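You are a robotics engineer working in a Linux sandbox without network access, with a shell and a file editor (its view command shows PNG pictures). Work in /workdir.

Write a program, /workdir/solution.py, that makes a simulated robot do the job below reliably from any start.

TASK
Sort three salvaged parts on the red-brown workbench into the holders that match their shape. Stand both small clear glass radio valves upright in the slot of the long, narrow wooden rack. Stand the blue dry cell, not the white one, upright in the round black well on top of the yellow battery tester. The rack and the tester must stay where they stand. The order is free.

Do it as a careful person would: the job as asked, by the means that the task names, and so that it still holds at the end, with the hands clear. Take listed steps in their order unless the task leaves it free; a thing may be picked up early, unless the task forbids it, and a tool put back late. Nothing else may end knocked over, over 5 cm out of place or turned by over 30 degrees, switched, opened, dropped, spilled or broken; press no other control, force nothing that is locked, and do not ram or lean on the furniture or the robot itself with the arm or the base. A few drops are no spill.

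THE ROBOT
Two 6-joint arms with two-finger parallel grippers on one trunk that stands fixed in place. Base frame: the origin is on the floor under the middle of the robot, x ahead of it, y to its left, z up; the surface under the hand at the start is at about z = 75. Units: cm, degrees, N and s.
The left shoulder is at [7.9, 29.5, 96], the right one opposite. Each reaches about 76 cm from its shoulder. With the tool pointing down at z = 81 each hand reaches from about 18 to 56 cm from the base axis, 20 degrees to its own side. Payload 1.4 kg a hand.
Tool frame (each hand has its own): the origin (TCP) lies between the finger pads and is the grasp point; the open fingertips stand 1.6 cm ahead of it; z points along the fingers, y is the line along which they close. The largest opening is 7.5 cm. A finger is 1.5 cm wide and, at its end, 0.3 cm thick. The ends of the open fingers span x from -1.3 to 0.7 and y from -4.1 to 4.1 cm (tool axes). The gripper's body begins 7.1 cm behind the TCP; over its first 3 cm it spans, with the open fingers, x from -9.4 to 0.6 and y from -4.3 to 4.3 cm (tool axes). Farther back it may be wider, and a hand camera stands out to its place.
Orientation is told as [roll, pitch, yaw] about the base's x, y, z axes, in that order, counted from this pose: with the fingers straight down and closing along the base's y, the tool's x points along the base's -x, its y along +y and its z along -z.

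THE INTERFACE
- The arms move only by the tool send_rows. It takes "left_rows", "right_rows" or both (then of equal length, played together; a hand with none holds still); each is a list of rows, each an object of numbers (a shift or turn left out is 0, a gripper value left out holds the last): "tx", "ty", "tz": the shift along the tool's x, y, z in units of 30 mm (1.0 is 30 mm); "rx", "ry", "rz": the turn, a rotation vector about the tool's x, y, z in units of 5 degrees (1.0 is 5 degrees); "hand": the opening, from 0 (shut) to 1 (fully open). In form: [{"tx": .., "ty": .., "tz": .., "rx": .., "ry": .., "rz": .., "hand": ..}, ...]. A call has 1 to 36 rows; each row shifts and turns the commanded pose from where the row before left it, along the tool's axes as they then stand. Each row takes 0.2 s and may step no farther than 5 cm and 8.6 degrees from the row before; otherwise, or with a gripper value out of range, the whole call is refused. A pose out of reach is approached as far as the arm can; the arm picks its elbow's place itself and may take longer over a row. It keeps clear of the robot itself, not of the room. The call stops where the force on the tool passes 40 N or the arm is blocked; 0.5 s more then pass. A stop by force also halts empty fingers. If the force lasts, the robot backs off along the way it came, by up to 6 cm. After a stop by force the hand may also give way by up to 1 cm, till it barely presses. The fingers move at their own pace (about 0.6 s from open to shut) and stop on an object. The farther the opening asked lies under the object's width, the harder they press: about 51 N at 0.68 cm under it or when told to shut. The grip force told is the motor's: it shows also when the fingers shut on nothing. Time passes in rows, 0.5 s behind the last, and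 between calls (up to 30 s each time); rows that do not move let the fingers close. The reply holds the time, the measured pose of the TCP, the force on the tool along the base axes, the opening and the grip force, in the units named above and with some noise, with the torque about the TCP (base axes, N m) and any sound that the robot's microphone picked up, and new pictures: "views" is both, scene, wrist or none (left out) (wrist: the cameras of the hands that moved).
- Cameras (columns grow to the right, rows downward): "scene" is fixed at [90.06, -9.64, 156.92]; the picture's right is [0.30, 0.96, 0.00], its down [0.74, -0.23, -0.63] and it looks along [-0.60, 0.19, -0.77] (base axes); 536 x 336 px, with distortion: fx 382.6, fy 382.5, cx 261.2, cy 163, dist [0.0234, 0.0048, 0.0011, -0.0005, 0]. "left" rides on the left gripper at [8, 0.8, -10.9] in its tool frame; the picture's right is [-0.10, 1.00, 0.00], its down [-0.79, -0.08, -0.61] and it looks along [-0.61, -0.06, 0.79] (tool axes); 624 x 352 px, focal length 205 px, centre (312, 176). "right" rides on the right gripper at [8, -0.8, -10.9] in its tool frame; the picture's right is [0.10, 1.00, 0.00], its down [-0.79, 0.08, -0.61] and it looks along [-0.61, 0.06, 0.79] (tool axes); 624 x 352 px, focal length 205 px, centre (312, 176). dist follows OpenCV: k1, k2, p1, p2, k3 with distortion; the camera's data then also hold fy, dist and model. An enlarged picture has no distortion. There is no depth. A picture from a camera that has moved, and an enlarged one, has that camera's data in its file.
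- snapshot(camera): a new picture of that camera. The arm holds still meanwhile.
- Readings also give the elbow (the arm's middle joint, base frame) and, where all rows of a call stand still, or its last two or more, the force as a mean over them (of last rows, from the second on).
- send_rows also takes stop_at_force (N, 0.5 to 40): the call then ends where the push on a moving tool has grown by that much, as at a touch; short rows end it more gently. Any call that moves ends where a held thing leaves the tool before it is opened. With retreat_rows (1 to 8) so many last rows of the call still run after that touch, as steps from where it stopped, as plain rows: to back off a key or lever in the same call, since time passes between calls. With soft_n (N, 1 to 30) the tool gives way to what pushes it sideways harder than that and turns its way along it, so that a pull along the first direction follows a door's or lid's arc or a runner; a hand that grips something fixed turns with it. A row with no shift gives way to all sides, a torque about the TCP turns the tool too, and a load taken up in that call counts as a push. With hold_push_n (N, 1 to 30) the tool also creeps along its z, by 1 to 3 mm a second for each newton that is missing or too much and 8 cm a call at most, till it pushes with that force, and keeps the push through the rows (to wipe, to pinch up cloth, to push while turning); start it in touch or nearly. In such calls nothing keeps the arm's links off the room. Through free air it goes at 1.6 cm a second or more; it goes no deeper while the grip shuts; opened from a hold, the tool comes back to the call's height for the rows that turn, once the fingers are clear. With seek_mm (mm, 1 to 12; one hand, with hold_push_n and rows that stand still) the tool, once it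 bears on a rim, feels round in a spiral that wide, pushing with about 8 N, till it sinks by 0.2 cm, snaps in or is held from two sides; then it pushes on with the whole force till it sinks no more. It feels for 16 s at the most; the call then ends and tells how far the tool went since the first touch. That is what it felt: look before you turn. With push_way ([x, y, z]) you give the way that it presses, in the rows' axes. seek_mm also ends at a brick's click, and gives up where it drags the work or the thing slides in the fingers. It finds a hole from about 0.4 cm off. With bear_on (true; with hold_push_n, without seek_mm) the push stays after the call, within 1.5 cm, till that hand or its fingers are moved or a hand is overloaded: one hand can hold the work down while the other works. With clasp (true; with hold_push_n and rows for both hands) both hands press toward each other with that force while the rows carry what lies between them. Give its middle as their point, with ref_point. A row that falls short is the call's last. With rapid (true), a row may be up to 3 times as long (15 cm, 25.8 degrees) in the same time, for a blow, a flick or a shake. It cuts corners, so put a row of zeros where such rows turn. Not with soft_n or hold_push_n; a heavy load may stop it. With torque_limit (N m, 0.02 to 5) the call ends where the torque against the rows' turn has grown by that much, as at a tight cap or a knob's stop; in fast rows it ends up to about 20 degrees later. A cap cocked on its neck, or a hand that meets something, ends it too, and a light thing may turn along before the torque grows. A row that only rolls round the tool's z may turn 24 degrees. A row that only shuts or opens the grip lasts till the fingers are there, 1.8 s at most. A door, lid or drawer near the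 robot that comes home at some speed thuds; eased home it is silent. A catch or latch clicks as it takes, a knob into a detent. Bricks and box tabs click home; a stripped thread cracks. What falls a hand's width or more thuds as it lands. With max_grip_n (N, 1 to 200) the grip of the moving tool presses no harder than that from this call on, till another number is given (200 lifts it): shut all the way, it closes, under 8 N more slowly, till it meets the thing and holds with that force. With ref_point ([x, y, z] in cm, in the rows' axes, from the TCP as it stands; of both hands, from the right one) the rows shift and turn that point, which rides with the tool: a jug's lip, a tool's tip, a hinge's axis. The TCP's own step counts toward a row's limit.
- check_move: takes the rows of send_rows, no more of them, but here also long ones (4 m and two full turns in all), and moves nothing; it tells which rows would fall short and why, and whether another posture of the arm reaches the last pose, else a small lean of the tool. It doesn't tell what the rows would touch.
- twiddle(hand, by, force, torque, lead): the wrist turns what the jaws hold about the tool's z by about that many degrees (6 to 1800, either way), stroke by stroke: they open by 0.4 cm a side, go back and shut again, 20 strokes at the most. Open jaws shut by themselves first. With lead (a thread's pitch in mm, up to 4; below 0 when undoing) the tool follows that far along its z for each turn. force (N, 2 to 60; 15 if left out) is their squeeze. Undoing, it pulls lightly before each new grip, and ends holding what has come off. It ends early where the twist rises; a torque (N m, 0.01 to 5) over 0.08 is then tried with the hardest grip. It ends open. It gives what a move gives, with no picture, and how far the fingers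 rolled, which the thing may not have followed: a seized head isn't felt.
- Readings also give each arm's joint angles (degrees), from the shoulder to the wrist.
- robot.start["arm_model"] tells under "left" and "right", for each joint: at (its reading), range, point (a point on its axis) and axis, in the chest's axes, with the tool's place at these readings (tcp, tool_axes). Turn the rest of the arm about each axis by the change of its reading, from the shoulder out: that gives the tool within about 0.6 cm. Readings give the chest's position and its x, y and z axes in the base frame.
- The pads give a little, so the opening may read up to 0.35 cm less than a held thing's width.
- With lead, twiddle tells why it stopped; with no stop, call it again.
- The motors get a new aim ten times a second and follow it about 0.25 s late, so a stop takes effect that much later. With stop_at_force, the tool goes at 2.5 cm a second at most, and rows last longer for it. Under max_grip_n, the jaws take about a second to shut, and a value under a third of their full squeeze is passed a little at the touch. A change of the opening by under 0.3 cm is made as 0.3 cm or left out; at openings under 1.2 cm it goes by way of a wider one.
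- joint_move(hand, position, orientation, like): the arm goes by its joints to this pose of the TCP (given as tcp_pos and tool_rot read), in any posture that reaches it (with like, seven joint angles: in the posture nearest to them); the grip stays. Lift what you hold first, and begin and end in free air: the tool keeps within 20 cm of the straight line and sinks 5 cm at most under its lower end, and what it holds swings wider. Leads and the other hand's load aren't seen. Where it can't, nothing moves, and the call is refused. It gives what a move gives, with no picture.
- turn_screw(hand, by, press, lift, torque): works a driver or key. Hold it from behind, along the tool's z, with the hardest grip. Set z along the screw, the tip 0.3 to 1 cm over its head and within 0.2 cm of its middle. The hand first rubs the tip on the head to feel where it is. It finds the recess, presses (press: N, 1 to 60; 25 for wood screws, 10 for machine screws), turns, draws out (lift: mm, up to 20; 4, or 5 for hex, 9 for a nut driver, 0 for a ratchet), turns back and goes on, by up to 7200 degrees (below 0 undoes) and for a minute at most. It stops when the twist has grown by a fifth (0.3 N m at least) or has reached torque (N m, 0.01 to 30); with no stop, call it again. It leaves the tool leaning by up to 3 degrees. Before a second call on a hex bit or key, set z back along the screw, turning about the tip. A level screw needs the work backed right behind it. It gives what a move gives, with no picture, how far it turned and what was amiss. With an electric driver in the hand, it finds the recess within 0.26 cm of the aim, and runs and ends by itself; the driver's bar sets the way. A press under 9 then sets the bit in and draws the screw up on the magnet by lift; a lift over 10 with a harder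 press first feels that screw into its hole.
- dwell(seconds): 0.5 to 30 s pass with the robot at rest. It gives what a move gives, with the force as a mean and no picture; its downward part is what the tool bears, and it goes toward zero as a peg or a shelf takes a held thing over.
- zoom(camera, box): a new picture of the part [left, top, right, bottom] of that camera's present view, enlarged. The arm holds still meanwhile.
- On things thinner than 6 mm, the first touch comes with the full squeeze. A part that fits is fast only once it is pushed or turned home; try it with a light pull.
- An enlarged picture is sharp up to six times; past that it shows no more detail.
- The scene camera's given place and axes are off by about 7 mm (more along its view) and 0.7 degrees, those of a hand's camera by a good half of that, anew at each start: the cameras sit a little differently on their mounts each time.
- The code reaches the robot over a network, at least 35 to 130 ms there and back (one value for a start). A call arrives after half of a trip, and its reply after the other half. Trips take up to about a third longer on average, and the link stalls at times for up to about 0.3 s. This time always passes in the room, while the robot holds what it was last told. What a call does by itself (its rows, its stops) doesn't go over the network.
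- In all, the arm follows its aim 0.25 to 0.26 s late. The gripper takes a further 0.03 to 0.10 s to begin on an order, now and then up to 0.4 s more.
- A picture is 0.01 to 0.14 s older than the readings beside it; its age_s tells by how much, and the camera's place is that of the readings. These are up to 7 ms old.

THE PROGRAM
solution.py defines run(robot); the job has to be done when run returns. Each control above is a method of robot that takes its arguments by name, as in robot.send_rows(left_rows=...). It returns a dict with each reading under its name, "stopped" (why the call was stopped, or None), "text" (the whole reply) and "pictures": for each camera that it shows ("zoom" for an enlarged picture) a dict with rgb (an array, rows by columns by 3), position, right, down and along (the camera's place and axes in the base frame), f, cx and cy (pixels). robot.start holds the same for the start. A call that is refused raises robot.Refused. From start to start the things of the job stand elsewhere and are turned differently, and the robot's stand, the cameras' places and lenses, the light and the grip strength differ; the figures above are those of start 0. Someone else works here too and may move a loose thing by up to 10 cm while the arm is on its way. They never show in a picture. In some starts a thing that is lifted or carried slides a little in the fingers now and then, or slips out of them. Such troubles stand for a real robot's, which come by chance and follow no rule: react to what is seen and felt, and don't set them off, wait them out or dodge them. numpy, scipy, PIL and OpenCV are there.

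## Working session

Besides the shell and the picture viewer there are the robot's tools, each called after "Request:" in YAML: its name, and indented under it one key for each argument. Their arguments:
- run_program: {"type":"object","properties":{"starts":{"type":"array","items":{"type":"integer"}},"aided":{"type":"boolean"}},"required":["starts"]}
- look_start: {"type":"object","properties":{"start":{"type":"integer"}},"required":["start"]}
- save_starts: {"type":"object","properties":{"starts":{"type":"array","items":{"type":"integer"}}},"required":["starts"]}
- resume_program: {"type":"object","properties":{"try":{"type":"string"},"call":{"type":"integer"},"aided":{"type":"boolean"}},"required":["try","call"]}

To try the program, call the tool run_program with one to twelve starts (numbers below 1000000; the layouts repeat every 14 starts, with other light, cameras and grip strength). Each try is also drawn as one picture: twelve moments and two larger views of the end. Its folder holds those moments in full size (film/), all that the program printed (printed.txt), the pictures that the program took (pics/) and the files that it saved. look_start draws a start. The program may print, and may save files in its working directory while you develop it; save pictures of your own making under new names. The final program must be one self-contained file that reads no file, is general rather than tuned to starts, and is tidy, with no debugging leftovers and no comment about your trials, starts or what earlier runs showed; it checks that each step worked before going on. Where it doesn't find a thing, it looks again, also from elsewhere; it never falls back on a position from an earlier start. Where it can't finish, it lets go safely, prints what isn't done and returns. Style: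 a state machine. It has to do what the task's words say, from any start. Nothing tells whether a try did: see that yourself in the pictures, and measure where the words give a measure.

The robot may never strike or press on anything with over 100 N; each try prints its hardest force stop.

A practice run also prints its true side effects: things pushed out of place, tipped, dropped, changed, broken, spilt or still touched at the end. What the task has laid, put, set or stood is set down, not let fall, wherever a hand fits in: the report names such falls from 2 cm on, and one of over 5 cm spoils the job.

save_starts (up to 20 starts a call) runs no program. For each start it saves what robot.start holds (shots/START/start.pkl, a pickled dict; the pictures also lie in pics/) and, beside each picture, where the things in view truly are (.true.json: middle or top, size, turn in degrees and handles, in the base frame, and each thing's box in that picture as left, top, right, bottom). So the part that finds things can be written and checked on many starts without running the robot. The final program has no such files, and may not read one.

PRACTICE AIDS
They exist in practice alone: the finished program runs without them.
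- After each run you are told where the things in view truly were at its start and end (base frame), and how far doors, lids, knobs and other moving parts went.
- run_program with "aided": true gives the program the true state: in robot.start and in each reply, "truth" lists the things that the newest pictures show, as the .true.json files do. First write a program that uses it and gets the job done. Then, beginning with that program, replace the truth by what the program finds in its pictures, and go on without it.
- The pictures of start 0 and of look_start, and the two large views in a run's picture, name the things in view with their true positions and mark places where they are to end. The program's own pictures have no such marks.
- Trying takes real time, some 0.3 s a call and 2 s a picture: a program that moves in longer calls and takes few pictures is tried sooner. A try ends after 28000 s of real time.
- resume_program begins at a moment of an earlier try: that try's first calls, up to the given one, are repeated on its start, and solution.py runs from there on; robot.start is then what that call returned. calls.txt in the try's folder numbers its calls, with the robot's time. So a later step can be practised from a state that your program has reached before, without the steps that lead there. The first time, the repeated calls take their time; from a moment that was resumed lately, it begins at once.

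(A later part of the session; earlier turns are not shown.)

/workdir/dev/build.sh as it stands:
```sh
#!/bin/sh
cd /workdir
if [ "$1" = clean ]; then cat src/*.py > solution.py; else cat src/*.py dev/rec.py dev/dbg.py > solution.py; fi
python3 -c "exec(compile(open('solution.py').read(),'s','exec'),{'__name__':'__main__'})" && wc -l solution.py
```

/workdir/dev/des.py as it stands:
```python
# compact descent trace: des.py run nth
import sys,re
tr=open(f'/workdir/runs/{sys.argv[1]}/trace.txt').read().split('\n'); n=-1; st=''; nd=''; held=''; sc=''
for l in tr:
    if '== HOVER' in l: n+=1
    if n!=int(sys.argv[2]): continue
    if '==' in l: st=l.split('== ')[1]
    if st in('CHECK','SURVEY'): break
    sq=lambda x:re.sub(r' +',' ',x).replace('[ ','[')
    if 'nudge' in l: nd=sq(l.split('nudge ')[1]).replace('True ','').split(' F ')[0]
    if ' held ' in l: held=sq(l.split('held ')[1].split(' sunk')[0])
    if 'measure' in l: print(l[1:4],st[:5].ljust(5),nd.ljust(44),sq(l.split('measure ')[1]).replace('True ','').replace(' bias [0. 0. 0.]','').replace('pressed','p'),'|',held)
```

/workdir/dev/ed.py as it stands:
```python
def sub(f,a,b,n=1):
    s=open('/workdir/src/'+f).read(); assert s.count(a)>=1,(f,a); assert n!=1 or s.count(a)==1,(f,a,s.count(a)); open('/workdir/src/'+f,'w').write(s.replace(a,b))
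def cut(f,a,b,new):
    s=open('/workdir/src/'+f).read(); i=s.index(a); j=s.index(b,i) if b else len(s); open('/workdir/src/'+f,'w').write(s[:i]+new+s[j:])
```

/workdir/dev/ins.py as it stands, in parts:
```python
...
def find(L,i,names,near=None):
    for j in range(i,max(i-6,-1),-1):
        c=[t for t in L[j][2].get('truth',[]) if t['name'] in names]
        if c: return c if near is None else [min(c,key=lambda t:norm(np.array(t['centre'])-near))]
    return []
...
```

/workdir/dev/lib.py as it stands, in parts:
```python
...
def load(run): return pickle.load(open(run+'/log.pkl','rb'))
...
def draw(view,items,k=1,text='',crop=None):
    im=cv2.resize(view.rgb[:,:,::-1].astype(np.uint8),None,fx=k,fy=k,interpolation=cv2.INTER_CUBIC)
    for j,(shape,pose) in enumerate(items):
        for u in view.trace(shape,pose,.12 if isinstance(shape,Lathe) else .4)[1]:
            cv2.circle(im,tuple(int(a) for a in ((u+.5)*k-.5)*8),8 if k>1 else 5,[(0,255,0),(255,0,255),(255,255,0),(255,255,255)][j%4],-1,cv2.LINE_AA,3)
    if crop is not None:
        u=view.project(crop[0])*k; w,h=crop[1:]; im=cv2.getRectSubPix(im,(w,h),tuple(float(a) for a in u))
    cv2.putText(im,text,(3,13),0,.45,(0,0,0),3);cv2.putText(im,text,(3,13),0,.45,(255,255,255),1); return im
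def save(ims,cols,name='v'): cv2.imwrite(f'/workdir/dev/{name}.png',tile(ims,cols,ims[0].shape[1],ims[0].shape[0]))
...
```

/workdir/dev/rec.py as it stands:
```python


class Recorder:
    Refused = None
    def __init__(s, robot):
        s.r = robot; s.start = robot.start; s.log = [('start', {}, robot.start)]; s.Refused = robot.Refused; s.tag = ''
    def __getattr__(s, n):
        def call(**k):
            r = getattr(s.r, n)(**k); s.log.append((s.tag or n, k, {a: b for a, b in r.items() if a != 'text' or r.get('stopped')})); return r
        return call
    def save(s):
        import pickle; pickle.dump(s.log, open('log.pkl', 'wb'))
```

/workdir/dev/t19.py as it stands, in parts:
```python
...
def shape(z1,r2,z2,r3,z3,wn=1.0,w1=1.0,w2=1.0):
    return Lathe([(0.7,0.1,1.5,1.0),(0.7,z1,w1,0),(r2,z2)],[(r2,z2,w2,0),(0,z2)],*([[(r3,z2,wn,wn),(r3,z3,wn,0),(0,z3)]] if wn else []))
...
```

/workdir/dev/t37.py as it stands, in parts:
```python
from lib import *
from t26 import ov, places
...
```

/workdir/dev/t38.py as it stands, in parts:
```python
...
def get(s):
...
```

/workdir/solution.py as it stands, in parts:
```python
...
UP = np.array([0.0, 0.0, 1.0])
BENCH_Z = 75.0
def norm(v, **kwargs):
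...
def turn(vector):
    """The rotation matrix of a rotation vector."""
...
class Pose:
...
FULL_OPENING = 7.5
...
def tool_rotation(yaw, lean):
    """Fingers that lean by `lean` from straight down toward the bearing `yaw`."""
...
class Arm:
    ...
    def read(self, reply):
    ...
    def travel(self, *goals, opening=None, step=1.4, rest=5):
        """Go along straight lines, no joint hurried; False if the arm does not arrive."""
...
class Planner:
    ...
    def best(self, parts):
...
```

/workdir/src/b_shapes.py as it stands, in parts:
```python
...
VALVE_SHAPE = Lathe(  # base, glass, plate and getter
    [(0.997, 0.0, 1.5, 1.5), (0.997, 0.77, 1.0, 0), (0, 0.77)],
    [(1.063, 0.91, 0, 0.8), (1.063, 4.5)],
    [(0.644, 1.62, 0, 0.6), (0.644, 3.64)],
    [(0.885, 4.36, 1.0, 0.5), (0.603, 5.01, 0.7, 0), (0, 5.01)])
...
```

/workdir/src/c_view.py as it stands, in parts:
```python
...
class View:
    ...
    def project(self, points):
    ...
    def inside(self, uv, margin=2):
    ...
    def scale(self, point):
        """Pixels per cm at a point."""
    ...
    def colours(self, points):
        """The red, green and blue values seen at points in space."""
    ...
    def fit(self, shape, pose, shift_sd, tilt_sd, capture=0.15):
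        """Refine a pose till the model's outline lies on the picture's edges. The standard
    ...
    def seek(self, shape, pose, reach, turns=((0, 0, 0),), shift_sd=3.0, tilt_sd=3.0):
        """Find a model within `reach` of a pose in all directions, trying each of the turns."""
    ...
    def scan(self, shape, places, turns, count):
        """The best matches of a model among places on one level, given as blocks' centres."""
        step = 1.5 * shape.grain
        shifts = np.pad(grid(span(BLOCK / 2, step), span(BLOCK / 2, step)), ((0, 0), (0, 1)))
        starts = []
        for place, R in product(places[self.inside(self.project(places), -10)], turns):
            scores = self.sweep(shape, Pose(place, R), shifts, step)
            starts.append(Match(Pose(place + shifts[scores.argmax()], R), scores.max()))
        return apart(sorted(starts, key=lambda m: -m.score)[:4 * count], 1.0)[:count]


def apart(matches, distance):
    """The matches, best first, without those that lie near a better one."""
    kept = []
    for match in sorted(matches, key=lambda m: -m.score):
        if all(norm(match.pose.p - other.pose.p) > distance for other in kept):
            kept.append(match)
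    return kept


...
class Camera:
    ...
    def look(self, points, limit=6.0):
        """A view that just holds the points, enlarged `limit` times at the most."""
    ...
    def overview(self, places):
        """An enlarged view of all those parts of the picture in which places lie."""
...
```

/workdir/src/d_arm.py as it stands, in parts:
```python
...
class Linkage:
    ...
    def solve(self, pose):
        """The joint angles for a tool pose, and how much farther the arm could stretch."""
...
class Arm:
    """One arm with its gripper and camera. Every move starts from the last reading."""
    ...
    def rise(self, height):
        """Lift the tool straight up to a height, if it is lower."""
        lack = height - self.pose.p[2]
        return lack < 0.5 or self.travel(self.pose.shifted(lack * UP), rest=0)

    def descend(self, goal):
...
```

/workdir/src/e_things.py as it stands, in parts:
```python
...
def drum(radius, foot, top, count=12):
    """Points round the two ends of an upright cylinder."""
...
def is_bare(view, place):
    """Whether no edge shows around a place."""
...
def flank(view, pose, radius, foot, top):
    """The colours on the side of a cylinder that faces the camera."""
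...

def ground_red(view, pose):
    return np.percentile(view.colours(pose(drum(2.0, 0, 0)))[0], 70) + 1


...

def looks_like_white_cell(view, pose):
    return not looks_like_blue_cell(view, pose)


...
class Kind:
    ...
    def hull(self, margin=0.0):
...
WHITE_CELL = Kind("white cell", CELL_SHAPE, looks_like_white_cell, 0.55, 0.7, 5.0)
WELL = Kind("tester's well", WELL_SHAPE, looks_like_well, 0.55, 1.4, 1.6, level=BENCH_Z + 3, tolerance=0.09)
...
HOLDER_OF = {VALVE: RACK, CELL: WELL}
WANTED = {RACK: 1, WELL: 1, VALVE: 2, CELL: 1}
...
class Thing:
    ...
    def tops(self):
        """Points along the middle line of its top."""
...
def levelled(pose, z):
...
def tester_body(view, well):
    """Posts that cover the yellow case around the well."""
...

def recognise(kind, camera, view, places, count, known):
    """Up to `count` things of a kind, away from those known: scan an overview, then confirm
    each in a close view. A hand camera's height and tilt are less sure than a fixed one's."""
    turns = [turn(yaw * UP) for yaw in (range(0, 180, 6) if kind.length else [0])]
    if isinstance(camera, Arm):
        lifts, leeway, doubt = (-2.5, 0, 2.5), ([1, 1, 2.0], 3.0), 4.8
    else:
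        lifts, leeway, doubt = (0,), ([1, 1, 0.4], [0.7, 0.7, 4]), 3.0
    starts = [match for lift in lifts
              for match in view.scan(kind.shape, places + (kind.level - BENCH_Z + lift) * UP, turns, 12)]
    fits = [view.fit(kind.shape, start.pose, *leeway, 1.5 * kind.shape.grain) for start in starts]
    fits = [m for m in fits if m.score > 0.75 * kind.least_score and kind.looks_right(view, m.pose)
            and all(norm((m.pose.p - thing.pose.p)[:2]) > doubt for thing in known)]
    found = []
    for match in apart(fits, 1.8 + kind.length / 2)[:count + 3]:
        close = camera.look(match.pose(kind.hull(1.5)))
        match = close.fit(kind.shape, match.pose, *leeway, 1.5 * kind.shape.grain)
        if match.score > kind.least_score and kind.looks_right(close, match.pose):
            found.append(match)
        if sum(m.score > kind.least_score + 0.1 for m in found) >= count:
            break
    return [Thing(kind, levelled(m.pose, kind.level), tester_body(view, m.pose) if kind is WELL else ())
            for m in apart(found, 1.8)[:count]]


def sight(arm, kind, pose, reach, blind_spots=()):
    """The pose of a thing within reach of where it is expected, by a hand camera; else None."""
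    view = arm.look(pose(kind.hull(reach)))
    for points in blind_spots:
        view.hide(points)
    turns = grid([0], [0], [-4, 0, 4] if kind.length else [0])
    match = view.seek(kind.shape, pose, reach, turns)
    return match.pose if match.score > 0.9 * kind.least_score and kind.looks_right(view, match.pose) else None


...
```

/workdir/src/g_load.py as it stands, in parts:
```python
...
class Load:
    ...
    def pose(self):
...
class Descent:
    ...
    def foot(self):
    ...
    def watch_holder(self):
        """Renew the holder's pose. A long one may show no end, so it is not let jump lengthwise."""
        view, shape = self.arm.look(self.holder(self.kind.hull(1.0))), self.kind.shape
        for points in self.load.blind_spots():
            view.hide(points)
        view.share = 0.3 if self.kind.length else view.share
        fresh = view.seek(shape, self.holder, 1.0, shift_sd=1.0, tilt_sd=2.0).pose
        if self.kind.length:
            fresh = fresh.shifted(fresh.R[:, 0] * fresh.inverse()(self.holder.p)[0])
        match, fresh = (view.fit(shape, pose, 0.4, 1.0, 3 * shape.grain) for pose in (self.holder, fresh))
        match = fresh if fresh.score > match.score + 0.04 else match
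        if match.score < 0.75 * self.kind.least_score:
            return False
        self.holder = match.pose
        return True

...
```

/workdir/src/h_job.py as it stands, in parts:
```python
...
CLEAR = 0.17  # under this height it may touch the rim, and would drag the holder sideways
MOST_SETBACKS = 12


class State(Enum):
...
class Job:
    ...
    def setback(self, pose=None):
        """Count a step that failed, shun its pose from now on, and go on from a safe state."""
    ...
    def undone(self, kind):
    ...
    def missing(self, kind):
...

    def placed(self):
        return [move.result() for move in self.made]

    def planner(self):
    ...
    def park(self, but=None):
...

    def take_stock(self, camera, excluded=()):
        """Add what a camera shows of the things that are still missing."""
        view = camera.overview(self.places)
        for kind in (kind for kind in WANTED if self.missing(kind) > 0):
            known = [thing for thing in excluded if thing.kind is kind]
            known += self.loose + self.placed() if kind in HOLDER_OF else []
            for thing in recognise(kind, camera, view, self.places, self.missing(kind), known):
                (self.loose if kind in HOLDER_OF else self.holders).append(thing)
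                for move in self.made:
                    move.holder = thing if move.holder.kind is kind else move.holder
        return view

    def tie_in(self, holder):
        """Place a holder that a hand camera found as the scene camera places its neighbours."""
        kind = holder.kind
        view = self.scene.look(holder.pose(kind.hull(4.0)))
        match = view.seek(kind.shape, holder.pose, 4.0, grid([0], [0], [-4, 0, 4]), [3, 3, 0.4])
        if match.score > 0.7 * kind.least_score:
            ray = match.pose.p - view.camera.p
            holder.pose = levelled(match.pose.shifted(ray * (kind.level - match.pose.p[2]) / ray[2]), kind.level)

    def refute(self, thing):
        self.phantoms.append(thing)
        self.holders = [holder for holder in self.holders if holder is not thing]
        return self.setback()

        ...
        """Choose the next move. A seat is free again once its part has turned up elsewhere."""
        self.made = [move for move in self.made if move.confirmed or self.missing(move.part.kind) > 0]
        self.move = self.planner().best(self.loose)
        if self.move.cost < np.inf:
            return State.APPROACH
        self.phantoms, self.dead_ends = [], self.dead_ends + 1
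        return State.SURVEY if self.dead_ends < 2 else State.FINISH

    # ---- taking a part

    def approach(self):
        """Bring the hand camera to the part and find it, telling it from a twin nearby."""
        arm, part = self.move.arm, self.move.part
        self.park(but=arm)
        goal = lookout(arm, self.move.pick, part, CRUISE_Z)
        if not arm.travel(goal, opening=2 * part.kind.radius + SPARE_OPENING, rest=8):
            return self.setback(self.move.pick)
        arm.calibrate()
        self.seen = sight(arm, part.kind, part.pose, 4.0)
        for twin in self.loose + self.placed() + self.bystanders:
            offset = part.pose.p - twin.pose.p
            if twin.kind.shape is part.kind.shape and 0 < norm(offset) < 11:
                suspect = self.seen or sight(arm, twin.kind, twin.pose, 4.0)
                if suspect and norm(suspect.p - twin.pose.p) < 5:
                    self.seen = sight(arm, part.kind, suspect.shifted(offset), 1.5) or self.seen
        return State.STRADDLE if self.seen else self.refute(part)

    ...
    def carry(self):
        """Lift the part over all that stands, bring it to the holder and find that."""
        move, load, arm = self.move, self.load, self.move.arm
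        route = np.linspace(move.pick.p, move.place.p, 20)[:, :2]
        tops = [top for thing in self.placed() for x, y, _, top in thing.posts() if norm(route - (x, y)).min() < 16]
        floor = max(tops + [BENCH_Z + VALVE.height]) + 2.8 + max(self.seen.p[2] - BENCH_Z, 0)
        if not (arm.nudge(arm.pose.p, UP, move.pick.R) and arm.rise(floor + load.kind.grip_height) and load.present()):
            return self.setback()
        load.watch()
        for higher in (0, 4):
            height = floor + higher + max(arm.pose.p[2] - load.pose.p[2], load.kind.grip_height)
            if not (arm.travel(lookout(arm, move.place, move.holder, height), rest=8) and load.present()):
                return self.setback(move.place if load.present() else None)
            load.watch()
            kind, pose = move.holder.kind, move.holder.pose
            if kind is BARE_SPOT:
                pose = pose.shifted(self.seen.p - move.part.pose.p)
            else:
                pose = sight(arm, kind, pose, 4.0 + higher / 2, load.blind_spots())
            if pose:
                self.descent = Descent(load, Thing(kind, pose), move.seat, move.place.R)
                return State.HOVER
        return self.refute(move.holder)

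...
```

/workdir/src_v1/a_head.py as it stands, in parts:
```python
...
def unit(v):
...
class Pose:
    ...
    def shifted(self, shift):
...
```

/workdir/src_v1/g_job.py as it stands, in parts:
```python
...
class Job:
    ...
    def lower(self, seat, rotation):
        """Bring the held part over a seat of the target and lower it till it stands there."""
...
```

View /workdir/dev/v.png

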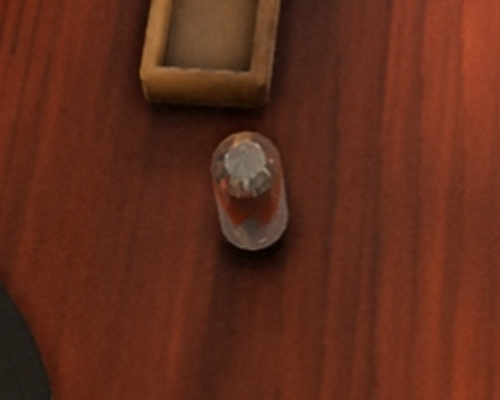

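```bash
cd /workdir/dev; python3 - <<'E'
from ed import *
# picture-space de-duplication
sub('c_view.py','''        return apart(sorted(starts, key=lambda m: -m.score)[:4 * count], 1.0)[:count]


def apart(matches, distance):
    """The matches, best first, without those that lie near a better one."""
    kept = []
    for match in sorted(matches, key=lambda m: -m.score):
        if all(norm(match.pose.p - other.pose.p) > distance for other in kept):
            kept.append(match)
    return kept
''','''        return self.distinct(sorted(starts, key=lambda m: -m.score)[:4 * count], 1.0)[:count]

    def distinct(self, matches, distance):
        """The matches, best first, without those that show within `distance` of a better one."""
        kept = []
        for match in sorted(matches, key=lambda m: -m.score):
            uv, least = self.project(match.pose.p), distance * self.scale(match.pose.p)
            if all(norm(uv - self.project(other.pose.p)) > least for other in kept):
                kept.append(match)
        return kept
''')
cut('e_things.py','def ground_red(','def looks_like_white_cell','''def ground(view, pose):
    """The colour of the bench around a part's foot."""
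    return np.percentile(view.colours(pose(drum(2.0, 0, 0))), 70, axis=1) + 1


def looks_like_valve(view, pose):
    """A valve's black base is darker than the bench around it, or in glare greyer."""
    r, g, _ = np.median(flank(view, pose, 1.0, 0.2, 0.6), axis=1)
    bench_r, bench_g, _ = ground(view, pose)
    return r < 0.75 * bench_r or r - g < 0.8 * (bench_r - bench_g)


def looks_like_blue_cell(view, pose):
    """The lighter a cell's wrap looks, the bluer it has to be."""
    r, _, b = flank(view, pose, 0.7, 0.6, 4.3)
    lightness = np.percentile(r, 30) / ground(view, pose)[0]
    return np.percentile((b - r) / (b + r + 1), 85) > 0.3 * (lightness - 0.45)


''')
cut('e_things.py','def recognise(','def sight(','''def recognise(kind, camera, view, places, count, known):
    """Up to `count` things of a kind, away from the `known` points: scan an overview, then confirm
    each in a close view. A hand camera's place and tilt are less sure than a fixed one's."""
    turns = [turn(yaw * UP) for yaw in (range(0, 180, 6) if kind.length else [0])]
    if isinstance(camera, Arm):
        lifts, leeway, doubt, least = (-2.5, 0, 2.5), ([1, 1, 2.0], 3.0), 4.8, kind.least_score + 0.07
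    else:
        lifts, leeway, doubt, least = (0,), ([1, 1, 0.4], [0.7, 0.7, 4]), 3.0, kind.least_score
    starts = [match for lift in lifts
              for match in view.scan(kind.shape, places + (kind.level - BENCH_Z + lift) * UP, turns, 12)]
    fits = [view.fit(kind.shape, start.pose, *leeway, 1.5 * kind.shape.grain) for start in starts]
    fits = [m for m in view.distinct(fits, 1.8 + kind.length / 2) if m.score > 0.75 * kind.least_score
            and kind.looks_right(view, m.pose) and all(norm((m.pose.p - point)[:2]) > doubt for point in known)]
    found = []
    for match in fits[:count + 3]:
        close = camera.look(match.pose(kind.hull(1.5)))
        match = close.fit(kind.shape, match.pose, *leeway, 1.5 * kind.shape.grain)
        if match.score > least and kind.looks_right(close, match.pose):
            found.append(match)
        if sum(m.score > least + 0.1 for m in found) >= count:
            break
    return [Thing(kind, levelled(m.pose, kind.level), tester_body(view, m.pose) if kind is WELL else ())
            for m in view.distinct(found, 1.8)[:count]]


''')
sub('g_load.py','''        match, fresh = (view.fit(shape, pose, 0.4, 1.0, 3 * shape.grain) for pose in (self.holder, fresh))
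''','''        fresh = view.fit(shape, fresh, 0.4, 1.0, shape.grain)
        match = view.fit(shape, self.holder, 0.4, 1.0, 3 * shape.grain)
''')
cut('h_job.py','    def take_stock(','    def tie_in(','''    def find(self, kind, camera, view, count):
        """Things of a kind that are no phantoms; a part must also stand apart from the others."""
        known = [thing.pose.p for thing in self.phantoms if thing.kind is kind]
        if kind not in HOLDER_OF.values():
            known += [point for thing in self.holders + self.loose for point in thing.tops()]
        return recognise(kind, camera, view, self.places, count, known)

    def take_stock(self, camera, holder_kinds):
        """Add what a camera shows of these holders, and of the parts that are still missing."""
        view = camera.overview(self.places)
        for holder in (holder for kind in holder_kinds for holder in self.find(kind, camera, view, 1)):
            if camera is not self.scene:
                self.tie_in(holder)
            self.adopt(holder)
        for kind in self.lacking(HOLDER_OF):
            self.loose += self.find(kind, camera, view, self.missing(kind))
        return view

    def adopt(self, holder):
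        """Go by a holder's newest pose; if it was moved, the parts in it went along."""
        self.holders = [other for other in self.holders if other.kind is not holder.kind] + [holder]
        for move in (move for move in self.made if move.holder.kind is holder.kind):
            move.seat[0] *= np.sign(move.holder.pose.R[:, 0] @ holder.pose.R[:, 0])
            move.holder = holder

''')
sub('h_job.py','''    def placed(self):
        return''','''    def lacking(self, kinds):
        return [kind for kind in kinds if self.missing(kind) > 0]

    def placed(self):
        return''')
cut('h_job.py','    def refute(','    # ---- taking a part','''    def refute(self, thing, pose):
        """Give up a thing that the hand camera did not find on its way to this pose."""
        self.phantoms.append(thing)
        self.holders = [holder for holder in self.holders if holder is not thing]
        return self.setback(pose)

    def survey(self):
        """Find the holders and the loose parts afresh with the scene camera."""
        self.load, self.loose = None, []
        if self.setbacks > MOST_SETBACKS or not any(self.undone(kind) for kind in HOLDER_OF):
            return State.FINISH
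        self.park()
        view = self.take_stock(self.scene, [holder for kind, holder in HOLDER_OF.items() if self.undone(kind)])
        self.bystanders = self.find(WHITE_CELL, self.scene, view, 1)
        shown = self.places[view.inside(view.project(self.places), 40)]
        self.bare = shown[[is_bare(view, place) for place in shown]]
        return State.SEARCH if self.lacking(WANTED) else State.PLAN

    def search(self):
        """Look over the bench with the hand cameras for what the scene camera missed."""
        for bearing, arm in product((-25, 15, -60), self.arms):
            if self.lacking(WANTED):
                self.park(but=arm)
                yaw = bearing * arm.sign
                arm.travel(Pose(arm.linkage.base + turn(yaw * UP) @ [35, 0, 1], tool_rotation(yaw, 22)),
                           opening=FULL_OPENING, step=2.0, rest=10)
                self.take_stock(arm, self.lacking(HOLDER_OF.values()))
        return State.PLAN

    def plan(self):
        """Choose the next move. A seat is free again once its part has turned up elsewhere.
        With no move left, the phantoms get another chance."""
        self.made = [move for move in self.made if move.confirmed or self.missing(move.part.kind) > 0]
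        self.move = self.planner().best(self.loose)
        if self.move.cost < np.inf:
            return State.APPROACH
        self.phantoms, self.dead_ends = [], self.dead_ends + 1
        return State.SURVEY if self.dead_ends < MOST_DEAD_ENDS else State.FINISH

''')
sub('h_job.py','MOST_SETBACKS = 12\n','MOST_SETBACKS = 12\nMOST_DEAD_ENDS = 4\n')
sub('h_job.py','self.refute(part)','self.refute(part, self.move.pick)')
sub('h_job.py','self.refute(move.holder)','self.refute(move.holder, move.place)')
E
grep -n "apart\|ground_red" ../src/*.py; awk 'length>120{print FILENAME": "FNR}' ../src/*.py; cd ..; sed -i 's/if _once(.holder.) or/if (m.holder.kind is RACK and _once("holder")) or/' dev/fault.py; cat src/*.py dev/rec.py dev/dbg.py dev/fault.py > solution.py; python3 -c "exec(compile(open('solution.py').read(),'s','exec'),{'__name__':'__main__'})"
```

```text
../src/c_view.py:128:        """How well the outline lies on edges for each shift of the pose, shifts `step` apart."""
../src/h_job.py:92:        """Things of a kind that are no phantoms; a part must also stand apart from the others."""
```

```bash
cd /workdir/dev; python3 - <<'E'
from ed import *
sub('e_things.py','''    fits = [m for m in view.distinct(fits, 1.8 + kind.length / 2) if m.score > 0.75 * kind.least_score
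            and kind.looks_right(view, m.pose) and all(norm((m.pose.p - point)[:2]) > doubt for point in known)]
''','''    fits = [m for m in fits if m.score > 0.75 * kind.least_score and kind.looks_right(view, m.pose)]
    fits = [m for m in view.distinct(fits, 1.8 + kind.length / 2)
            if all(norm((m.pose.p - point)[:2]) > doubt for point in known)]
''')
E
cd ..; cat src/*.py dev/rec.py dev/dbg.py dev/fault.py > solution.py; python3 -c "exec(compile(open('solution.py').read(),'s','exec'),{'__name__':'__main__'})"; rm -f runs/00*/log.pkl runs/01[0-4]*/log.pkl
```

```text
(no output)
```

Request:
run_program:
  starts: [38,39,40]

```text
start 38: the program ran to its end; ended at 595 s after 556 calls; force stops 0; side effects: none; picture: runs/019_start38/film.png
truly, at the start (base frame, cm): preamp valve middle [57.9, 19.6, 77.7], turned -162.0 degrees; valve rack top [60.8, -1.4, 75.5], turned 45.0 degrees; output valve middle [50.1, 7.2, 77.7], turned -27.0 degrees; dry cell middle [37.1, -5.7, 77.4], turned 12.0 degrees; battery tester well top [53.5, -20.3, 78.0], turned -135.0 degrees; battery tester test button middle [51.1, -22.8, 78.3], slid to -0.0 (shut 0.0, open 0.2); watch head middle [36.8, -35.5, 75.9], turned -124.0 degrees; dry cell middle [47.4, -33.2, 77.4], turned -15.0 degrees; battery tester middle [54.4, -23.3, 77.3], turned -135.0 degrees; watch head middle [31.1, -41.2, 75.9], turned -135.0 degrees; watch bracelet middle [39.5, -44.2, 75.8], turned -47.0 degrees; cherry bench middle drawer middle [43.6, -11.8, 64.2], slid to 0.0 (shut 0.0, open 32.0); watch head middle [25.5, -46.8, 75.9], turned -124.0 degrees; watch tray middle [30.8, -47.7, 75.6], turned -135.0 degrees; valve rack middle [60.8, -1.4, 75.9], turned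 45.0 degrees; fuzz circuit board clamped in its holder middle [68.6, -9.2, 76.6], turned -135.0 degrees
truly, at the end (base frame, cm): preamp valve middle [62.0, -0.5, 78.2], turned -177.0 degrees; valve rack top [60.8, -1.4, 75.5], turned 45.0 degrees; output valve middle [56.8, -5.5, 78.2], turned -24.0 degrees; dry cell middle [53.7, -20.2, 80.4], turned -14.0 degrees; battery tester well top [53.5, -20.3, 78.0], turned -135.0 degrees; watch head middle [31.1, -41.2, 75.9], turned -135.0 degrees; watch head middle [36.8, -35.5, 75.9], turned -124.0 degrees; watch head middle [25.5, -46.8, 75.9], turned -124.0 degrees; watch tray middle [30.8, -47.7, 75.6], turned -135.0 degrees; watch bracelet middle [39.5, -44.2, 75.8], turned -47.0 degrees; watch bracelet middle [30.3, -53.4, 75.8], turned -47.0 degrees; watch head middle [19.8, -52.5, 75.9], turned -145.0 degrees; dry cell middle [47.4, -33.2, 77.4], turned -15.0 degrees; cross screwdriver middle [48.1, -52.3, 76.5], turned 50.0 degrees; battery tester test button middle [51.1, -22.8, 78.3], slid to -0.0 (shut 0.0, open 0.2); battery tester middle [54.4, -23.3, 77.3], turned -135.0 degrees
truly, parts that move: battery tester test button slides from 0 (shut) to 2 (open) mm: -0 at the start, -0 to -0 on the way, -0 at the end; cherry bench middle drawer slides from 0 (shut) to 320 (open) mm: 0 at the start, 0 to 0 on the way, 0 at the end; cherry bench left drawer slides from 0 (shut) to 320 (open) mm: 0 at the start, 0 to 0 on the way, 0 at the end; valve tester test button slides from 0 (shut) to 2 (open) mm: -0 at the start, -0 to -0 on the way, -0 at the end
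fault part
fault holder
 SHA SHAGhbbbbbbbbbbbbbbbbbbbbbbbbbbPhR SHAGhRC SHAGhRC SHAGhbRC SF 557

start 39: the program ran to its end; ended at 516 s after 422 calls; force stops 0; side effects: none; picture: runs/019_start39/film.png
truly, at the start (base frame, cm): preamp valve middle [68.8, 16.6, 77.7], turned -16.0 degrees; valve rack top [60.8, 5.7, 75.5], turned 45.0 degrees; output valve middle [54.7, 11.6, 77.7], turned 82.0 degrees; dry cell middle [52.3, 5.7, 77.4], turned 71.0 degrees; battery tester well top [53.5, -13.2, 78.0], turned -135.0 degrees; battery tester test button middle [51.1, -15.7, 78.3], slid to -0.0 (shut 0.0, open 0.2); watch head middle [36.8, -28.4, 75.9], turned -124.0 degrees; dry cell middle [47.4, -26.2, 77.4], turned -15.0 degrees; battery tester middle [54.4, -16.3, 77.3], turned -135.0 degrees; watch head middle [31.1, -34.1, 75.9], turned -135.0 degrees; cherry bench middle drawer middle [43.6, -4.7, 64.2], slid to 0.0 (shut 0.0, open 32.0); watch bracelet middle [39.5, -37.2, 75.8], turned -47.0 degrees; watch head middle [25.5, -39.7, 75.9], turned -124.0 degrees; watch tray middle [30.8, -40.7, 75.6], turned -135.0 degrees; valve rack middle [60.8, 5.7, 75.9], turned 45.0 degrees; watch bracelet middle [30.3, -46.4, 75.8], turned -47.0 degrees
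truly, at the end (base frame, cm): preamp valve middle [57.4, 2.1, 78.2], turned -21.0 degrees; valve rack top [60.7, 5.8, 75.5], turned 44.0 degrees; output valve middle [63.4, 7.8, 78.2], turned 82.0 degrees; dry cell middle [53.7, -13.2, 80.4], turned 29.0 degrees; battery tester well top [53.5, -13.2, 78.0], turned -135.0 degrees; watch head middle [25.5, -39.7, 75.9], turned -124.0 degrees; watch head middle [31.1, -34.1, 75.9], turned -135.0 degrees; watch tray middle [30.8, -40.7, 75.6], turned -135.0 degrees; watch bracelet middle [30.3, -46.4, 75.8], turned -47.0 degrees; watch head middle [19.8, -45.4, 75.9], turned -145.0 degrees; watch bracelet middle [39.5, -37.2, 75.8], turned -47.0 degrees; watch head middle [36.8, -28.4, 75.9], turned -124.0 degrees; cross screwdriver middle [48.1, -45.3, 76.5], turned 50.0 degrees; dry cell middle [47.4, -26.2, 77.4], turned -15.0 degrees; timegrapher start button middle [29.2, -63.1, 77.8], slid to -0.0 (shut 0.0, open 0.2); camera battery middle [10.6, -57.3, 76.0], turned -115.0 degrees
truly, parts that move: battery tester test button slides from 0 (shut) to 2 (open) mm: -0 at the start, -0 to -0 on the way, -0 at the end; cherry bench middle drawer slides from 0 (shut) to 320 (open) mm: 0 at the start, 0 to 0 on the way, 0 at the end; timegrapher lift angle knob turns from 0 (shut) to 180 (open) degrees: 90 at the start, 90 to 90 on the way, 90 at the end; timegrapher start button slides from 0 (shut) to 2 (open) mm: -0 at the start, -0 to -0 on the way, -0 at the end; valve tester test button slides from 0 (shut) to 2 (open) mm: -0 at the start, -0 to -0 on the way, -0 at the end; cherry bench left drawer slides from 0 (shut) to 320 (open) mm: 0 at the start, 0 to 0 on the way, 0 at the end
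fault refuse
The robot refused a step in ALIGN: made up
fault entered
 SAGhPhR SAGhPhR SAGhRC SAGhRC SHAGhRC SF 423

start 40: the program ran to its end; ended at 1141 s after 952 calls; force stops 0; side effects: valve was dropped, not set down; picture: runs/019_start40/film.png
truly, at the start (base frame, cm): preamp valve middle [71.6, 13.8, 77.7], turned -67.0 degrees; valve rack top [64.3, 2.1, 75.5], turned 45.0 degrees; output valve middle [48.6, 6.9, 77.7], turned 96.0 degrees; dry cell middle [33.3, -7.1, 77.4], turned -135.0 degrees; battery tester well top [57.1, -16.8, 78.0], turned -135.0 degrees; watch head middle [40.3, -32.0, 75.9], turned -124.0 degrees; watch head middle [34.6, -37.6, 75.9], turned -135.0 degrees; battery tester test button middle [54.6, -19.2, 78.3], slid to -0.0 (shut 0.0, open 0.2); dry cell middle [50.9, -29.7, 77.4], turned -15.0 degrees; watch head middle [29.0, -43.3, 75.9], turned -124.0 degrees; battery tester middle [58.0, -19.8, 77.3], turned -135.0 degrees; watch bracelet middle [43.1, -40.7, 75.8], turned -47.0 degrees; watch tray middle [34.3, -44.2, 75.6], turned -135.0 degrees; watch head middle [23.3, -48.9, 75.9], turned -145.0 degrees; cherry bench middle drawer middle [47.2, -8.3, 64.2], slid to 0.0 (shut 0.0, open 32.0); watch bracelet middle [33.9, -49.9, 75.8], turned -47.0 degrees
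truly, at the end (base frame, cm): preamp valve middle [61.2, -1.3, 78.2], turned -88.0 degrees; valve rack top [64.3, 2.1, 75.5], turned 45.0 degrees; output valve middle [51.6, 3.2, 76.1], turned 42.0 degrees; dry cell middle [57.2, -16.7, 80.4], turned -161.0 degrees; battery tester well top [57.1, -16.8, 78.0], turned -135.0 degrees; watch head middle [29.0, -43.3, 75.9], turned -124.0 degrees; watch head middle [34.6, -37.6, 75.9], turned -135.0 degrees; watch tray middle [34.3, -44.2, 75.6], turned -135.0 degrees; watch head middle [23.3, -48.9, 75.9], turned -145.0 degrees; watch head middle [40.3, -32.0, 75.9], turned -124.0 degrees; watch bracelet middle [33.9, -49.9, 75.8], turned -47.0 degrees; watch bracelet middle [43.1, -40.7, 75.8], turned -47.0 degrees; dry cell middle [50.9, -29.7, 77.4], turned -15.0 degrees; cross screwdriver middle [51.6, -48.8, 76.5], turned 50.0 degrees; camera battery middle [14.1, -60.8, 76.0], turned -115.0 degrees; timegrapher start button middle [32.7, -66.7, 77.8], slid to -0.0 (shut 0.0, open 0.2)
truly, parts that move: battery tester test button slides from 0 (shut) to 2 (open) mm: -0 at the start, -0 to -0 on the way, -0 at the end; cherry bench middle drawer slides from 0 (shut) to 320 (open) mm: 0 at the start, 0 to 0 on the way, 0 at the end; timegrapher start button slides from 0 (shut) to 2 (open) mm: -0 at the start, -0 to -0 on the way, -0 at the end; cherry bench left drawer slides from 0 (shut) to 320 (open) mm: 0 at the start, 0 to 0 on the way, 0 at the end; record cleaner fluid pump slides from 0 (shut) to 8 (open) mm: -0 at the start, -0 to -0 on the way, -0 at the end; ultrasonic cleaner start button slides from 0 (shut) to 2 (open) mm: -0 at the start, -0 to -0 on the way, -0 at the end
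fault drop
Not done: 1 x valve not seen standing in the rack.
 SAGhbRC SAG SHAGPhR SHAGhRC SHA SHA SH SHA SHA SH SHA SH SHF 953
```

```bash
cd /workdir; head -14 runs/019_start38/trace.txt | cut -c1-150; n=$(grep -n "== SEARCH" runs/019_start39/trace.txt | tail -1 | cut -d: -f1); sed -n "$((n-7)),$((n+8))p" runs/019_start39/trace.txt | cut -c1-150; echo; n=$(grep -n "== PUT_BACK" runs/019_start40/trace.txt | tail -1 | cut -d: -f1); sed -n "$((n-22)),$((n+1))p" runs/019_start40/trace.txt | grep -v "valve 0" | cut -c1-150; grep " plan " runs/019_start40/trace.txt; cd dev; python3 des.py 019_start38 0 | sed -n '1,16p' | cut -c1-130
```

```text
[  0     0] == SURVEY
[  1     2]    travel left True [ 27.99  38.03 100.01] err [-0.08  0.07 -0.44]
[  2     5]    travel right True [ 27.99 -37.97 100.01] err [ 0.15  0.01 -0.25]
[ 11     5]        fit rack 0.92 [61.98 -0.91 73.91] d [ 0.23 -0.27 -0.45] tilt 1.14
[ 12     5]        fit well 0.85 [ 54.42 -19.15  77.68] d [ 0.09 -0.17 -0.19] tilt 0.09
[ 13     5]        fit cell 0.68 [37.98 -4.64 74.93] d [0.02 0.03 0.01] tilt 0.16
[ 14     5]        fit cell 0.73 [ 48.27 -31.78  74.92] d [ 0.05 -0.03 -0.01] tilt 0.77
[ 14     5] == SEARCH
[ 15    26]    travel left True [37.71 15.24 97.01] err [-0.27  0.05  0.26]
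[ 22    26]        fit valve 0.68 [58.37 19.09 74.42] d [ 0.21 -0.   -0.21] tilt 1.96
[ 23    26]        fit valve 0.65 [50.62  6.56 74.97] d [ 0.06 -0.04 -0.09] tilt 1.81
[ 23    26] == PLAN
[ 23    26]   things [('rack', [62.0, -0.9, 75.0]), ("tester's well", [54.4, -19.1, 78.0]), ('blue cell', [38.0, -4.6, 75.0]), ('valve', [58.4, 19.1, 
[ 23    26]   plan 6.24 right valve [50.62  6.56 75.  ] -> rack [58.81 -4.11 75.5 ] lean 44.00
[324   390]        seek cell 0.73 [ 53.15 -13.11  78.14] d [-0.56 -0.1   0.31] tilt 3.11
[324   390] == SURVEY
[325   392]    travel right True [ 53.   -13.49  90.  ] err [-0.02  0.01 -0.09]
[326   396]    travel right True [ 28.   -38.01  99.99] err [0.11 0.04 0.12]
[336   396]        fit rack 0.77 [60.21  6.09 75.17] d [0.03 0.05 0.11] tilt 1.06
[337   396]        fit valve 0.44 [68.07 16.53 75.13] d [-0.01 -0.01 -0.  ] tilt 0.13
[338   396]        fit cell 0.69 [ 47.07 -25.61  75.01] d [-0.03 -0.03  0.01] tilt 0.75
[338   396] == SEARCH
[339   413]    travel left True [37.72 15.2  96.99] err [-0.54  0.2   0.17]
[346   413]        fit valve 0.41 [ 61.29 -27.96  72.39] d [ 0.11 -0.1  -0.08] tilt 1.80
[347   413]        fit valve 0.35 [ 56.01 -54.77  74.94] d [-0.08 -0.   -0.04] tilt 3.67
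[348   413]        fit valve 0.34 [ 62.51 -61.97  72.27] d [ 0.13 -0.28 -0.07] tilt 6.82
[349   413]        fit valve 0.38 [ 47.57 -34.71  72.29] d [ 0.15 -0.3  -0.22] tilt 2.71
[350   420]    travel left True [28.   37.99 99.99] err [ 0.31 -0.31 -0.21]
[351   426]    travel right True [ 37.72 -15.22  96.99] err [-0.19 -0.29  0.2 ]
[358   426]        fit valve 0.59 [69.74 16.52 75.21] d [-0.14 -0.16  0.1 ] tilt 1.38

[152   187]    travel right True [ 28.   -38.01 100.  ] err [0.35 0.02 0.19]
[154   197]    travel left True [59.15 13.51 88.  ] err [-0.24  0.32  0.17]
[155   197]        seek fingers 0.78 [58.5  13.65 88.56] d [-0.54 -0.18  0.41] tilt 128.46
[155   197]    calib True [-0.02  0.21  0.66 -0.08  0.01  0.15]
[157   197] == STRADDLE
[159   209]    travel left True [72.18 13.42 83.23] err [ 0.05 -0.34 -0.36]
[161   211]    nudge True [-0.07  0.98  0.04] got [-0.1   0.96 -0.12] F [ 6.7 -1.8 -0.8]
[163   213]    nudge True [-0.06  0.13 -2.2 ] got [ 0.06  0.01 -0.81] F [-8.1  1.3  0.7]
[165   214]    nudge True [-0.26  0.12 -2.19] got [-0.53  0.16 -2.31] F [-8.5  1.7  1.9]
[167   216]    nudge True [ 0.08 -0.12 -0.6 ] got [ 0.11 -0.13 -0.53] F [-5.   0.9  1. ]
[168   216] == GRASP
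[169   219]    grip (0,) 2.03
[169   219] == CARRY
[170   221]    nudge True [0. 0. 1.] got [-0.19  0.1  -0.1 ] F [-2.1 -0.3 -0.9]
[171   224]    travel left False [71.67 14.22 87.31] err [-0.3   0.09 -2.98]
[171   224] == PUT_BACK
[172   225]    travel left False [71.37 14.31 89.  ] err [-0.17  0.   -3.64]
[ 19     6]   plan 6.40 right blue cell [32.54 -8.04 75.  ] -> tester's well [ 56.39 -17.66  78.  ] lean 30.00
[ 93    89]   plan 6.52 right valve [47.87  6.05 75.  ] -> rack [59.7  -2.73 75.5 ] lean 48.00
[151   180]   plan 17.43 left valve [70.84 12.95 75.  ] -> rack [60.77 -1.66 75.5 ] lean 52.00
[245   299]   plan 19.12 left valve [71.27 12.86 75.  ] -> rack [60.77 -1.66 75.5 ] lean 52.00
[353   436]   plan 31.29 right valve [70.92 -8.58 75.  ] -> rack [66.07  3.64 75.5 ] lean 56.00
[435   532]   plan 9.52 left valve [51.98 50.29 75.  ] -> rack [65.02  2.59 75.5 ] lean 52.00
[574   693]   plan 35.38 right valve [71.05 -8.47 75.  ] -> rack [66.07  3.65 75.5 ] lean 56.00
[653   788]   plan 9.87 left valve [51.88 50.24 75.  ] -> rack [65.01  2.58 75.5 ] lean 52.00
[793   950]   plan 39.33 right valve [70.98 -8.53 75.  ] -> rack [66.07  3.65 75.5 ] lean 56.00
 75 HOVER                                              h 3.45 miss [0. 1.96] p 0.00 | [2.45 -0.11 2.88] dtilt 1.43
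 78 ALIGN [1.4 -1.4 -0.97] got [1.45 -1.21 -0.52]      h 3.01 miss [0. -0.01] p 0.47 | [2.45 -0.1 2.87] dtilt 1.42
 81 ALIGN [-0.01 -0.03 -1. ] got [-0.19 0.11 -1.22]    h 1.84 miss [0. 0.14] p 0.23 | [2.46 -0.11 2.87] dtilt 1.50
 84 ALIGN [0.1 -0.13 -1. ] got [0.31 -0.19 -0.52]      h 1.43 miss [0. -0.31] p 0.74 | [2.45 -0.11 2.88] dtilt 1.55
 87 BACK_ [0. 0.04 1.26] got [-0.49 0.31 -0.21]        h 1.26 miss [0. 0.16] p 0.00 | [2.45 -0.11 2.88] dtilt 1.54
 90 ALIGN [0.12 -0.14 -0.86] got [0.28 -0.15 -0.01]    h 1.35 miss [0. -0.22] p 0.87 | [2.45 -0.11 2.88] dtilt 1.56
 93 BACK_ [-0. 0.05 1.44] got [0.1 0. 1.21]            h 2.62 miss [0. -0.37] p 0.00 | [2.45 -0.1 2.87] dtilt 1.41
 96 ALIGN [-0.27 0.23 -1.01] got [-0.61 0.39 -1.05]    h 1.67 miss [0. 0.22] p 0 | [2.45 -0.11 2.87] dtilt 1.50
 99 ALIGN [0.16 -0.19 -0.99] got [0.39 -0.17 -0.41]    h 1.35 miss [0. -0.26] p 0.59 | [2.45 -0.11 2.87] dtilt 1.53
102 BACK_ [-0. 0.03 1.07] got [-0.08 0.08 0.22]        h 1.61 miss [0. -0.21] p 0.00 | [2.45 -0.11 2.87] dtilt 1.49
105 ALIGN [-0.15 0.12 -1. ] got [-0.32 0.25 -0.9 ]     h 0.82 miss [0. 0.12] p 0.13 | [2.45 -0.1 2.87] dtilt 1.40
108 ALIGN [0.09 -0.1 -0.42] got [-0.04 0.04 -0.36]     h 0.58 miss [0. 0.09] p 0.23 | [2.45 -0.09 2.87] dtilt 1.27
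111 SINK  [0.07 -0.09 -0.88] got [0.12 -0.01 -0.75]    h -0.12 miss [0. -0.08] p 0.33 | [2.43 -0.09 2.89] dtilt 1.20
114 SINK  [-0. -0.01 -0.4 ] got [-0. -0.03 -0.36]      h -0.40 miss [0. -0.18] p 0.37 | [2.42 -0.09 2.9 ] dtilt 1.15
117 SINK  [-0. -0.02 -0.55] got [0.04 0.02 -0.44]      h -0.77 miss [0. -0.3] p 0.47 | [2.41 -0.09 2.92] dtilt 1.21
120 SINK  [0. -0.02 -0.55] got [0.14 -0.04 0.11]       h -0.52 miss [0. -0.48] p 1.19 | [2.4 -0.1 2.93] dtilt 1.26
```

```bash
cd /workdir/dev; cat > t41.py <<'E'
from lib import *
L=load('/workdir/runs/019_start40')
class Fake:
    def __init__(s,st): s.start=st
arm=Arm(Fake(L[0][2]),'left')
print(L[0][2]['arm_model']['left']['range'])
for i in (159,161,163,165,167,169,170,171,172,173,174):
    tag,k,r=L[i]
    if 'left_tcp_pos' not in r or 'left_rows' not in k: continue
    arm.read(r); j,s=arm.linkage.solve(arm.pose)
    print(i,tag,len(k['left_rows']),r['time'],arm.pose.p,r['left_tool_rot'],j.round(0),round(s,1),r['left_joint angles'],r['stopped'])
from t38 import get
v=get(38); save([draw(v,[],2,'',(np.array(p),500,400)) for p in ([58.4,19.1,77],[50.6,6.6,77])],2)
for p in ([58.4,19.1,75],[50.6,6.6,75]):
    m=v.seek(VALVE_SHAPE,Pose(np.array(p,float)),2.5,shift_sd=[2,2,.4],tilt_sd=1); print(m.score,m.pose.p,looks_like_valve(v,m.pose))
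E
python3 t41.py
```

```text
[[-148.0, 173.0], [-88.0, 118.0], [0.0, 0.0], [2.0, 175.0], [-88.0, 88.0], [2.0, 178.0], [-118.0, 118.0]]
159 STRADDLE 18 209.1 [72.23 13.08 82.87] [0.2, -51.9, -2.9] [-16.  16. -21. -34.  11.  -8.] 0.9 [16.4, 73.7, 0.0, 34.9, 20.2, 100.8, 8.4] None
161 STRADDLE 5 210.9 [72.2  14.02 82.75] [0.4, -51.1, -2.6] [-16.  16. -21. -35.  10.  -8.] 0.9 [15.6, 73.7, 0.0, 34.8, 21.3, 100.5, 8.3] None
163 STRADDLE 5 212.7 [72.33 14.03 81.94] [0.2, -50.5, -2.7] [-15.  14. -18. -36.  10.  -8.] 0.6 [15.4, 76.0, 0.0, 31.6, 22.6, 100.1, 8.2] None
165 STRADDLE 5 214.5 [71.89 14.21 79.61] [0.3, -48.9, -2.7] [-15.  13. -19. -35.  10.  -8.] 0.7 [15.3, 77.5, 0.0, 32.9, 21.4, 99.7, 8.4] None
167 STRADDLE 4 216.0 [72.1  14.08 79.09] [0.2, -49.0, -2.7] [-15.  11. -17. -36.  10.  -8.] 0.6 [15.4, 79.3, 0.0, 30.5, 21.9, 99.7, 8.4] None
169 GRASP 3 219.2 [71.86 14.12 78.52] [-0.1, -48.0, -2.4] [-15.  10. -16. -37.   9.  -9.] 0.5 [15.3, 80.1, 0.0, 29.6, 23.0, 99.5, 8.7] None
170 CARRY 5 220.8 [71.67 14.22 78.42] [0.1, -47.3, -2.5] [-15.  10. -15. -38.   9.  -9.] 0.5 [15.3, 80.1, 0.0, 29.4, 23.9, 99.5, 8.7] None
171 CARRY 12 223.6 [71.37 14.31 84.33] [0.3, -46.9, -2.6] [-15.  11.  -4. -51.  10.  -9.] 0.0 [15.2, 78.8, 0.0, 18.2, 36.7, 99.5, 8.7] None
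172 PUT_BACK 6 224.9 [71.2  14.31 85.36] [0.3, -46.9, -2.6] [-15.  12.  -3. -52.  10.  -9.] 0.0 [15.3, 78.6, 0.0, 16.3, 38.9, 99.5, 8.7] None
173 HOVER 21 229.7 [72.32 14.12 83.53] [-1.0, -52.4, -1.8] [-15.  19. -25. -32.  10.  -8.] 1.2 [15.3, 71.3, 0.0, 38.6, 18.3, 99.7, 8.3] None
0.20880504004943867 [60.33 20.5  71.04] True
0.07604135923931388 [52.74  6.53 71.23] False
```

View /workdir/dev/v.png

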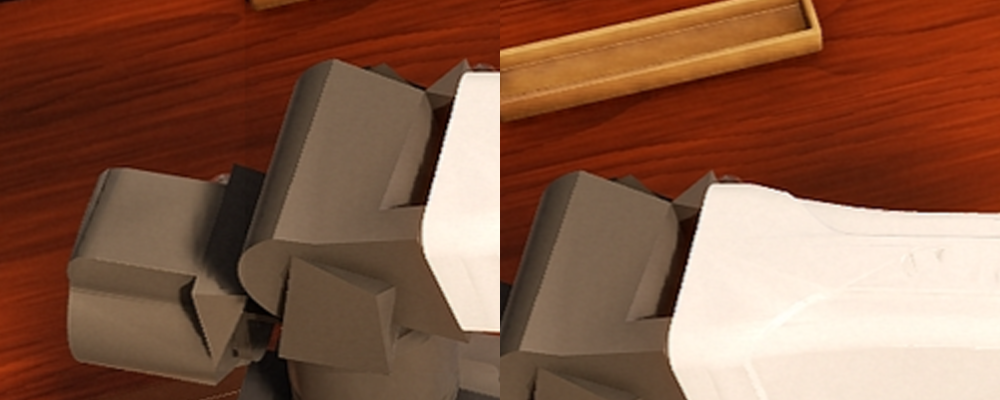

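```bash
cd /workdir; grep -E "fit valve 0.(5|6)" runs/019_start40/trace.txt | awk -F'[][]' '{split($4,a," "); if (a[1]>5) print}' | grep -v "tilt 1[0-9][0-9]" | cut -c1-100 | tail -14; cd dev; python3 - <<'E'
from ed import *
sub('d_arm.py','''        """Lift the tool straight up to a height, if it is lower."""
        lack = height - self.pose.p[2]
        return lack < 0.5 or self.travel(self.pose.shifted(lack * UP), rest=0)
''','''        """Lift the tool to a height, if it is lower: straight up, unless that stretches the arm out."""
        goal = Pose(np.r_[self.pose.p[:2], height], self.pose.R)
        inward = unit((self.linkage.base - goal.p) * [1, 1, 0]) * max(2 - self.linkage.solve(goal)[1], 0)
        return height < self.pose.p[2] + 0.5 or self.travel(goal.shifted(inward), rest=0)
''')
E
```

```text
[148   180]        fit valve 0.57 [74.05 16.96 77.94] d [-0.61 -0.48  0.33] tilt 1.87
[242   299]        fit valve 0.57 [74.41 16.77 77.96] d [-0.57 -0.43  0.32] tilt 2.34
[352   436]        fit valve 0.53 [70.92 -8.58 71.4 ] d [ 0.4   0.26 -0.37] tilt 7.20
[432   532]        fit valve 0.53 [51.98 50.29 75.02] d [0.01 0.1  0.05] tilt 2.28
[474   587]        fit valve 0.50 [56.91 55.45 71.96] d [ 0.27  0.72 -0.2 ] tilt 1.24
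[517   637]        fit valve 0.50 [54.1  55.2  72.79] d [ 0.11  0.32 -0.01] tilt 2.06
[572   693]        fit valve 0.53 [71.05 -8.47 71.52] d [ 0.43  0.32 -0.39] tilt 7.75
[651   788]        fit valve 0.53 [51.88 50.24 75.13] d [0.02 0.   0.09] tilt 2.00
[758   919]        fit valve 0.50 [63.29 -4.43 74.01] d [-1.01  0.64  0.91] tilt 7.30
[771   931]        fit valve 0.50 [61.18 45.26 72.57] d [-0.08 -0.09  0.03] tilt 5.30
[791   950]        fit valve 0.53 [70.98 -8.53 71.42] d [ 0.48  0.3  -0.4 ] tilt 7.55
[818   982]        fit valve 0.50 [63.54 -4.57 73.83] d [-1.07  0.65  0.97] tilt 6.80
[894  1070]        fit valve 0.50 [63.45 -4.5  73.94] d [-1.18  0.76  1.08] tilt 7.13
[926  1101]        fit valve 0.52 [71.07 -8.48 71.42] d [ 0.47  0.3  -0.4 ] tilt 7.51
```

```bash
cd /workdir/dev; python3 - <<'E'
from ed import *
sub('e_things.py','4.8, kind.least_score + 0.07','4.8, kind.least_score + 0.1')
E
cd ..; dev/build.sh; rm -f runs/01[5689]*/log.pkl
```

```text
1427 solution.py
```

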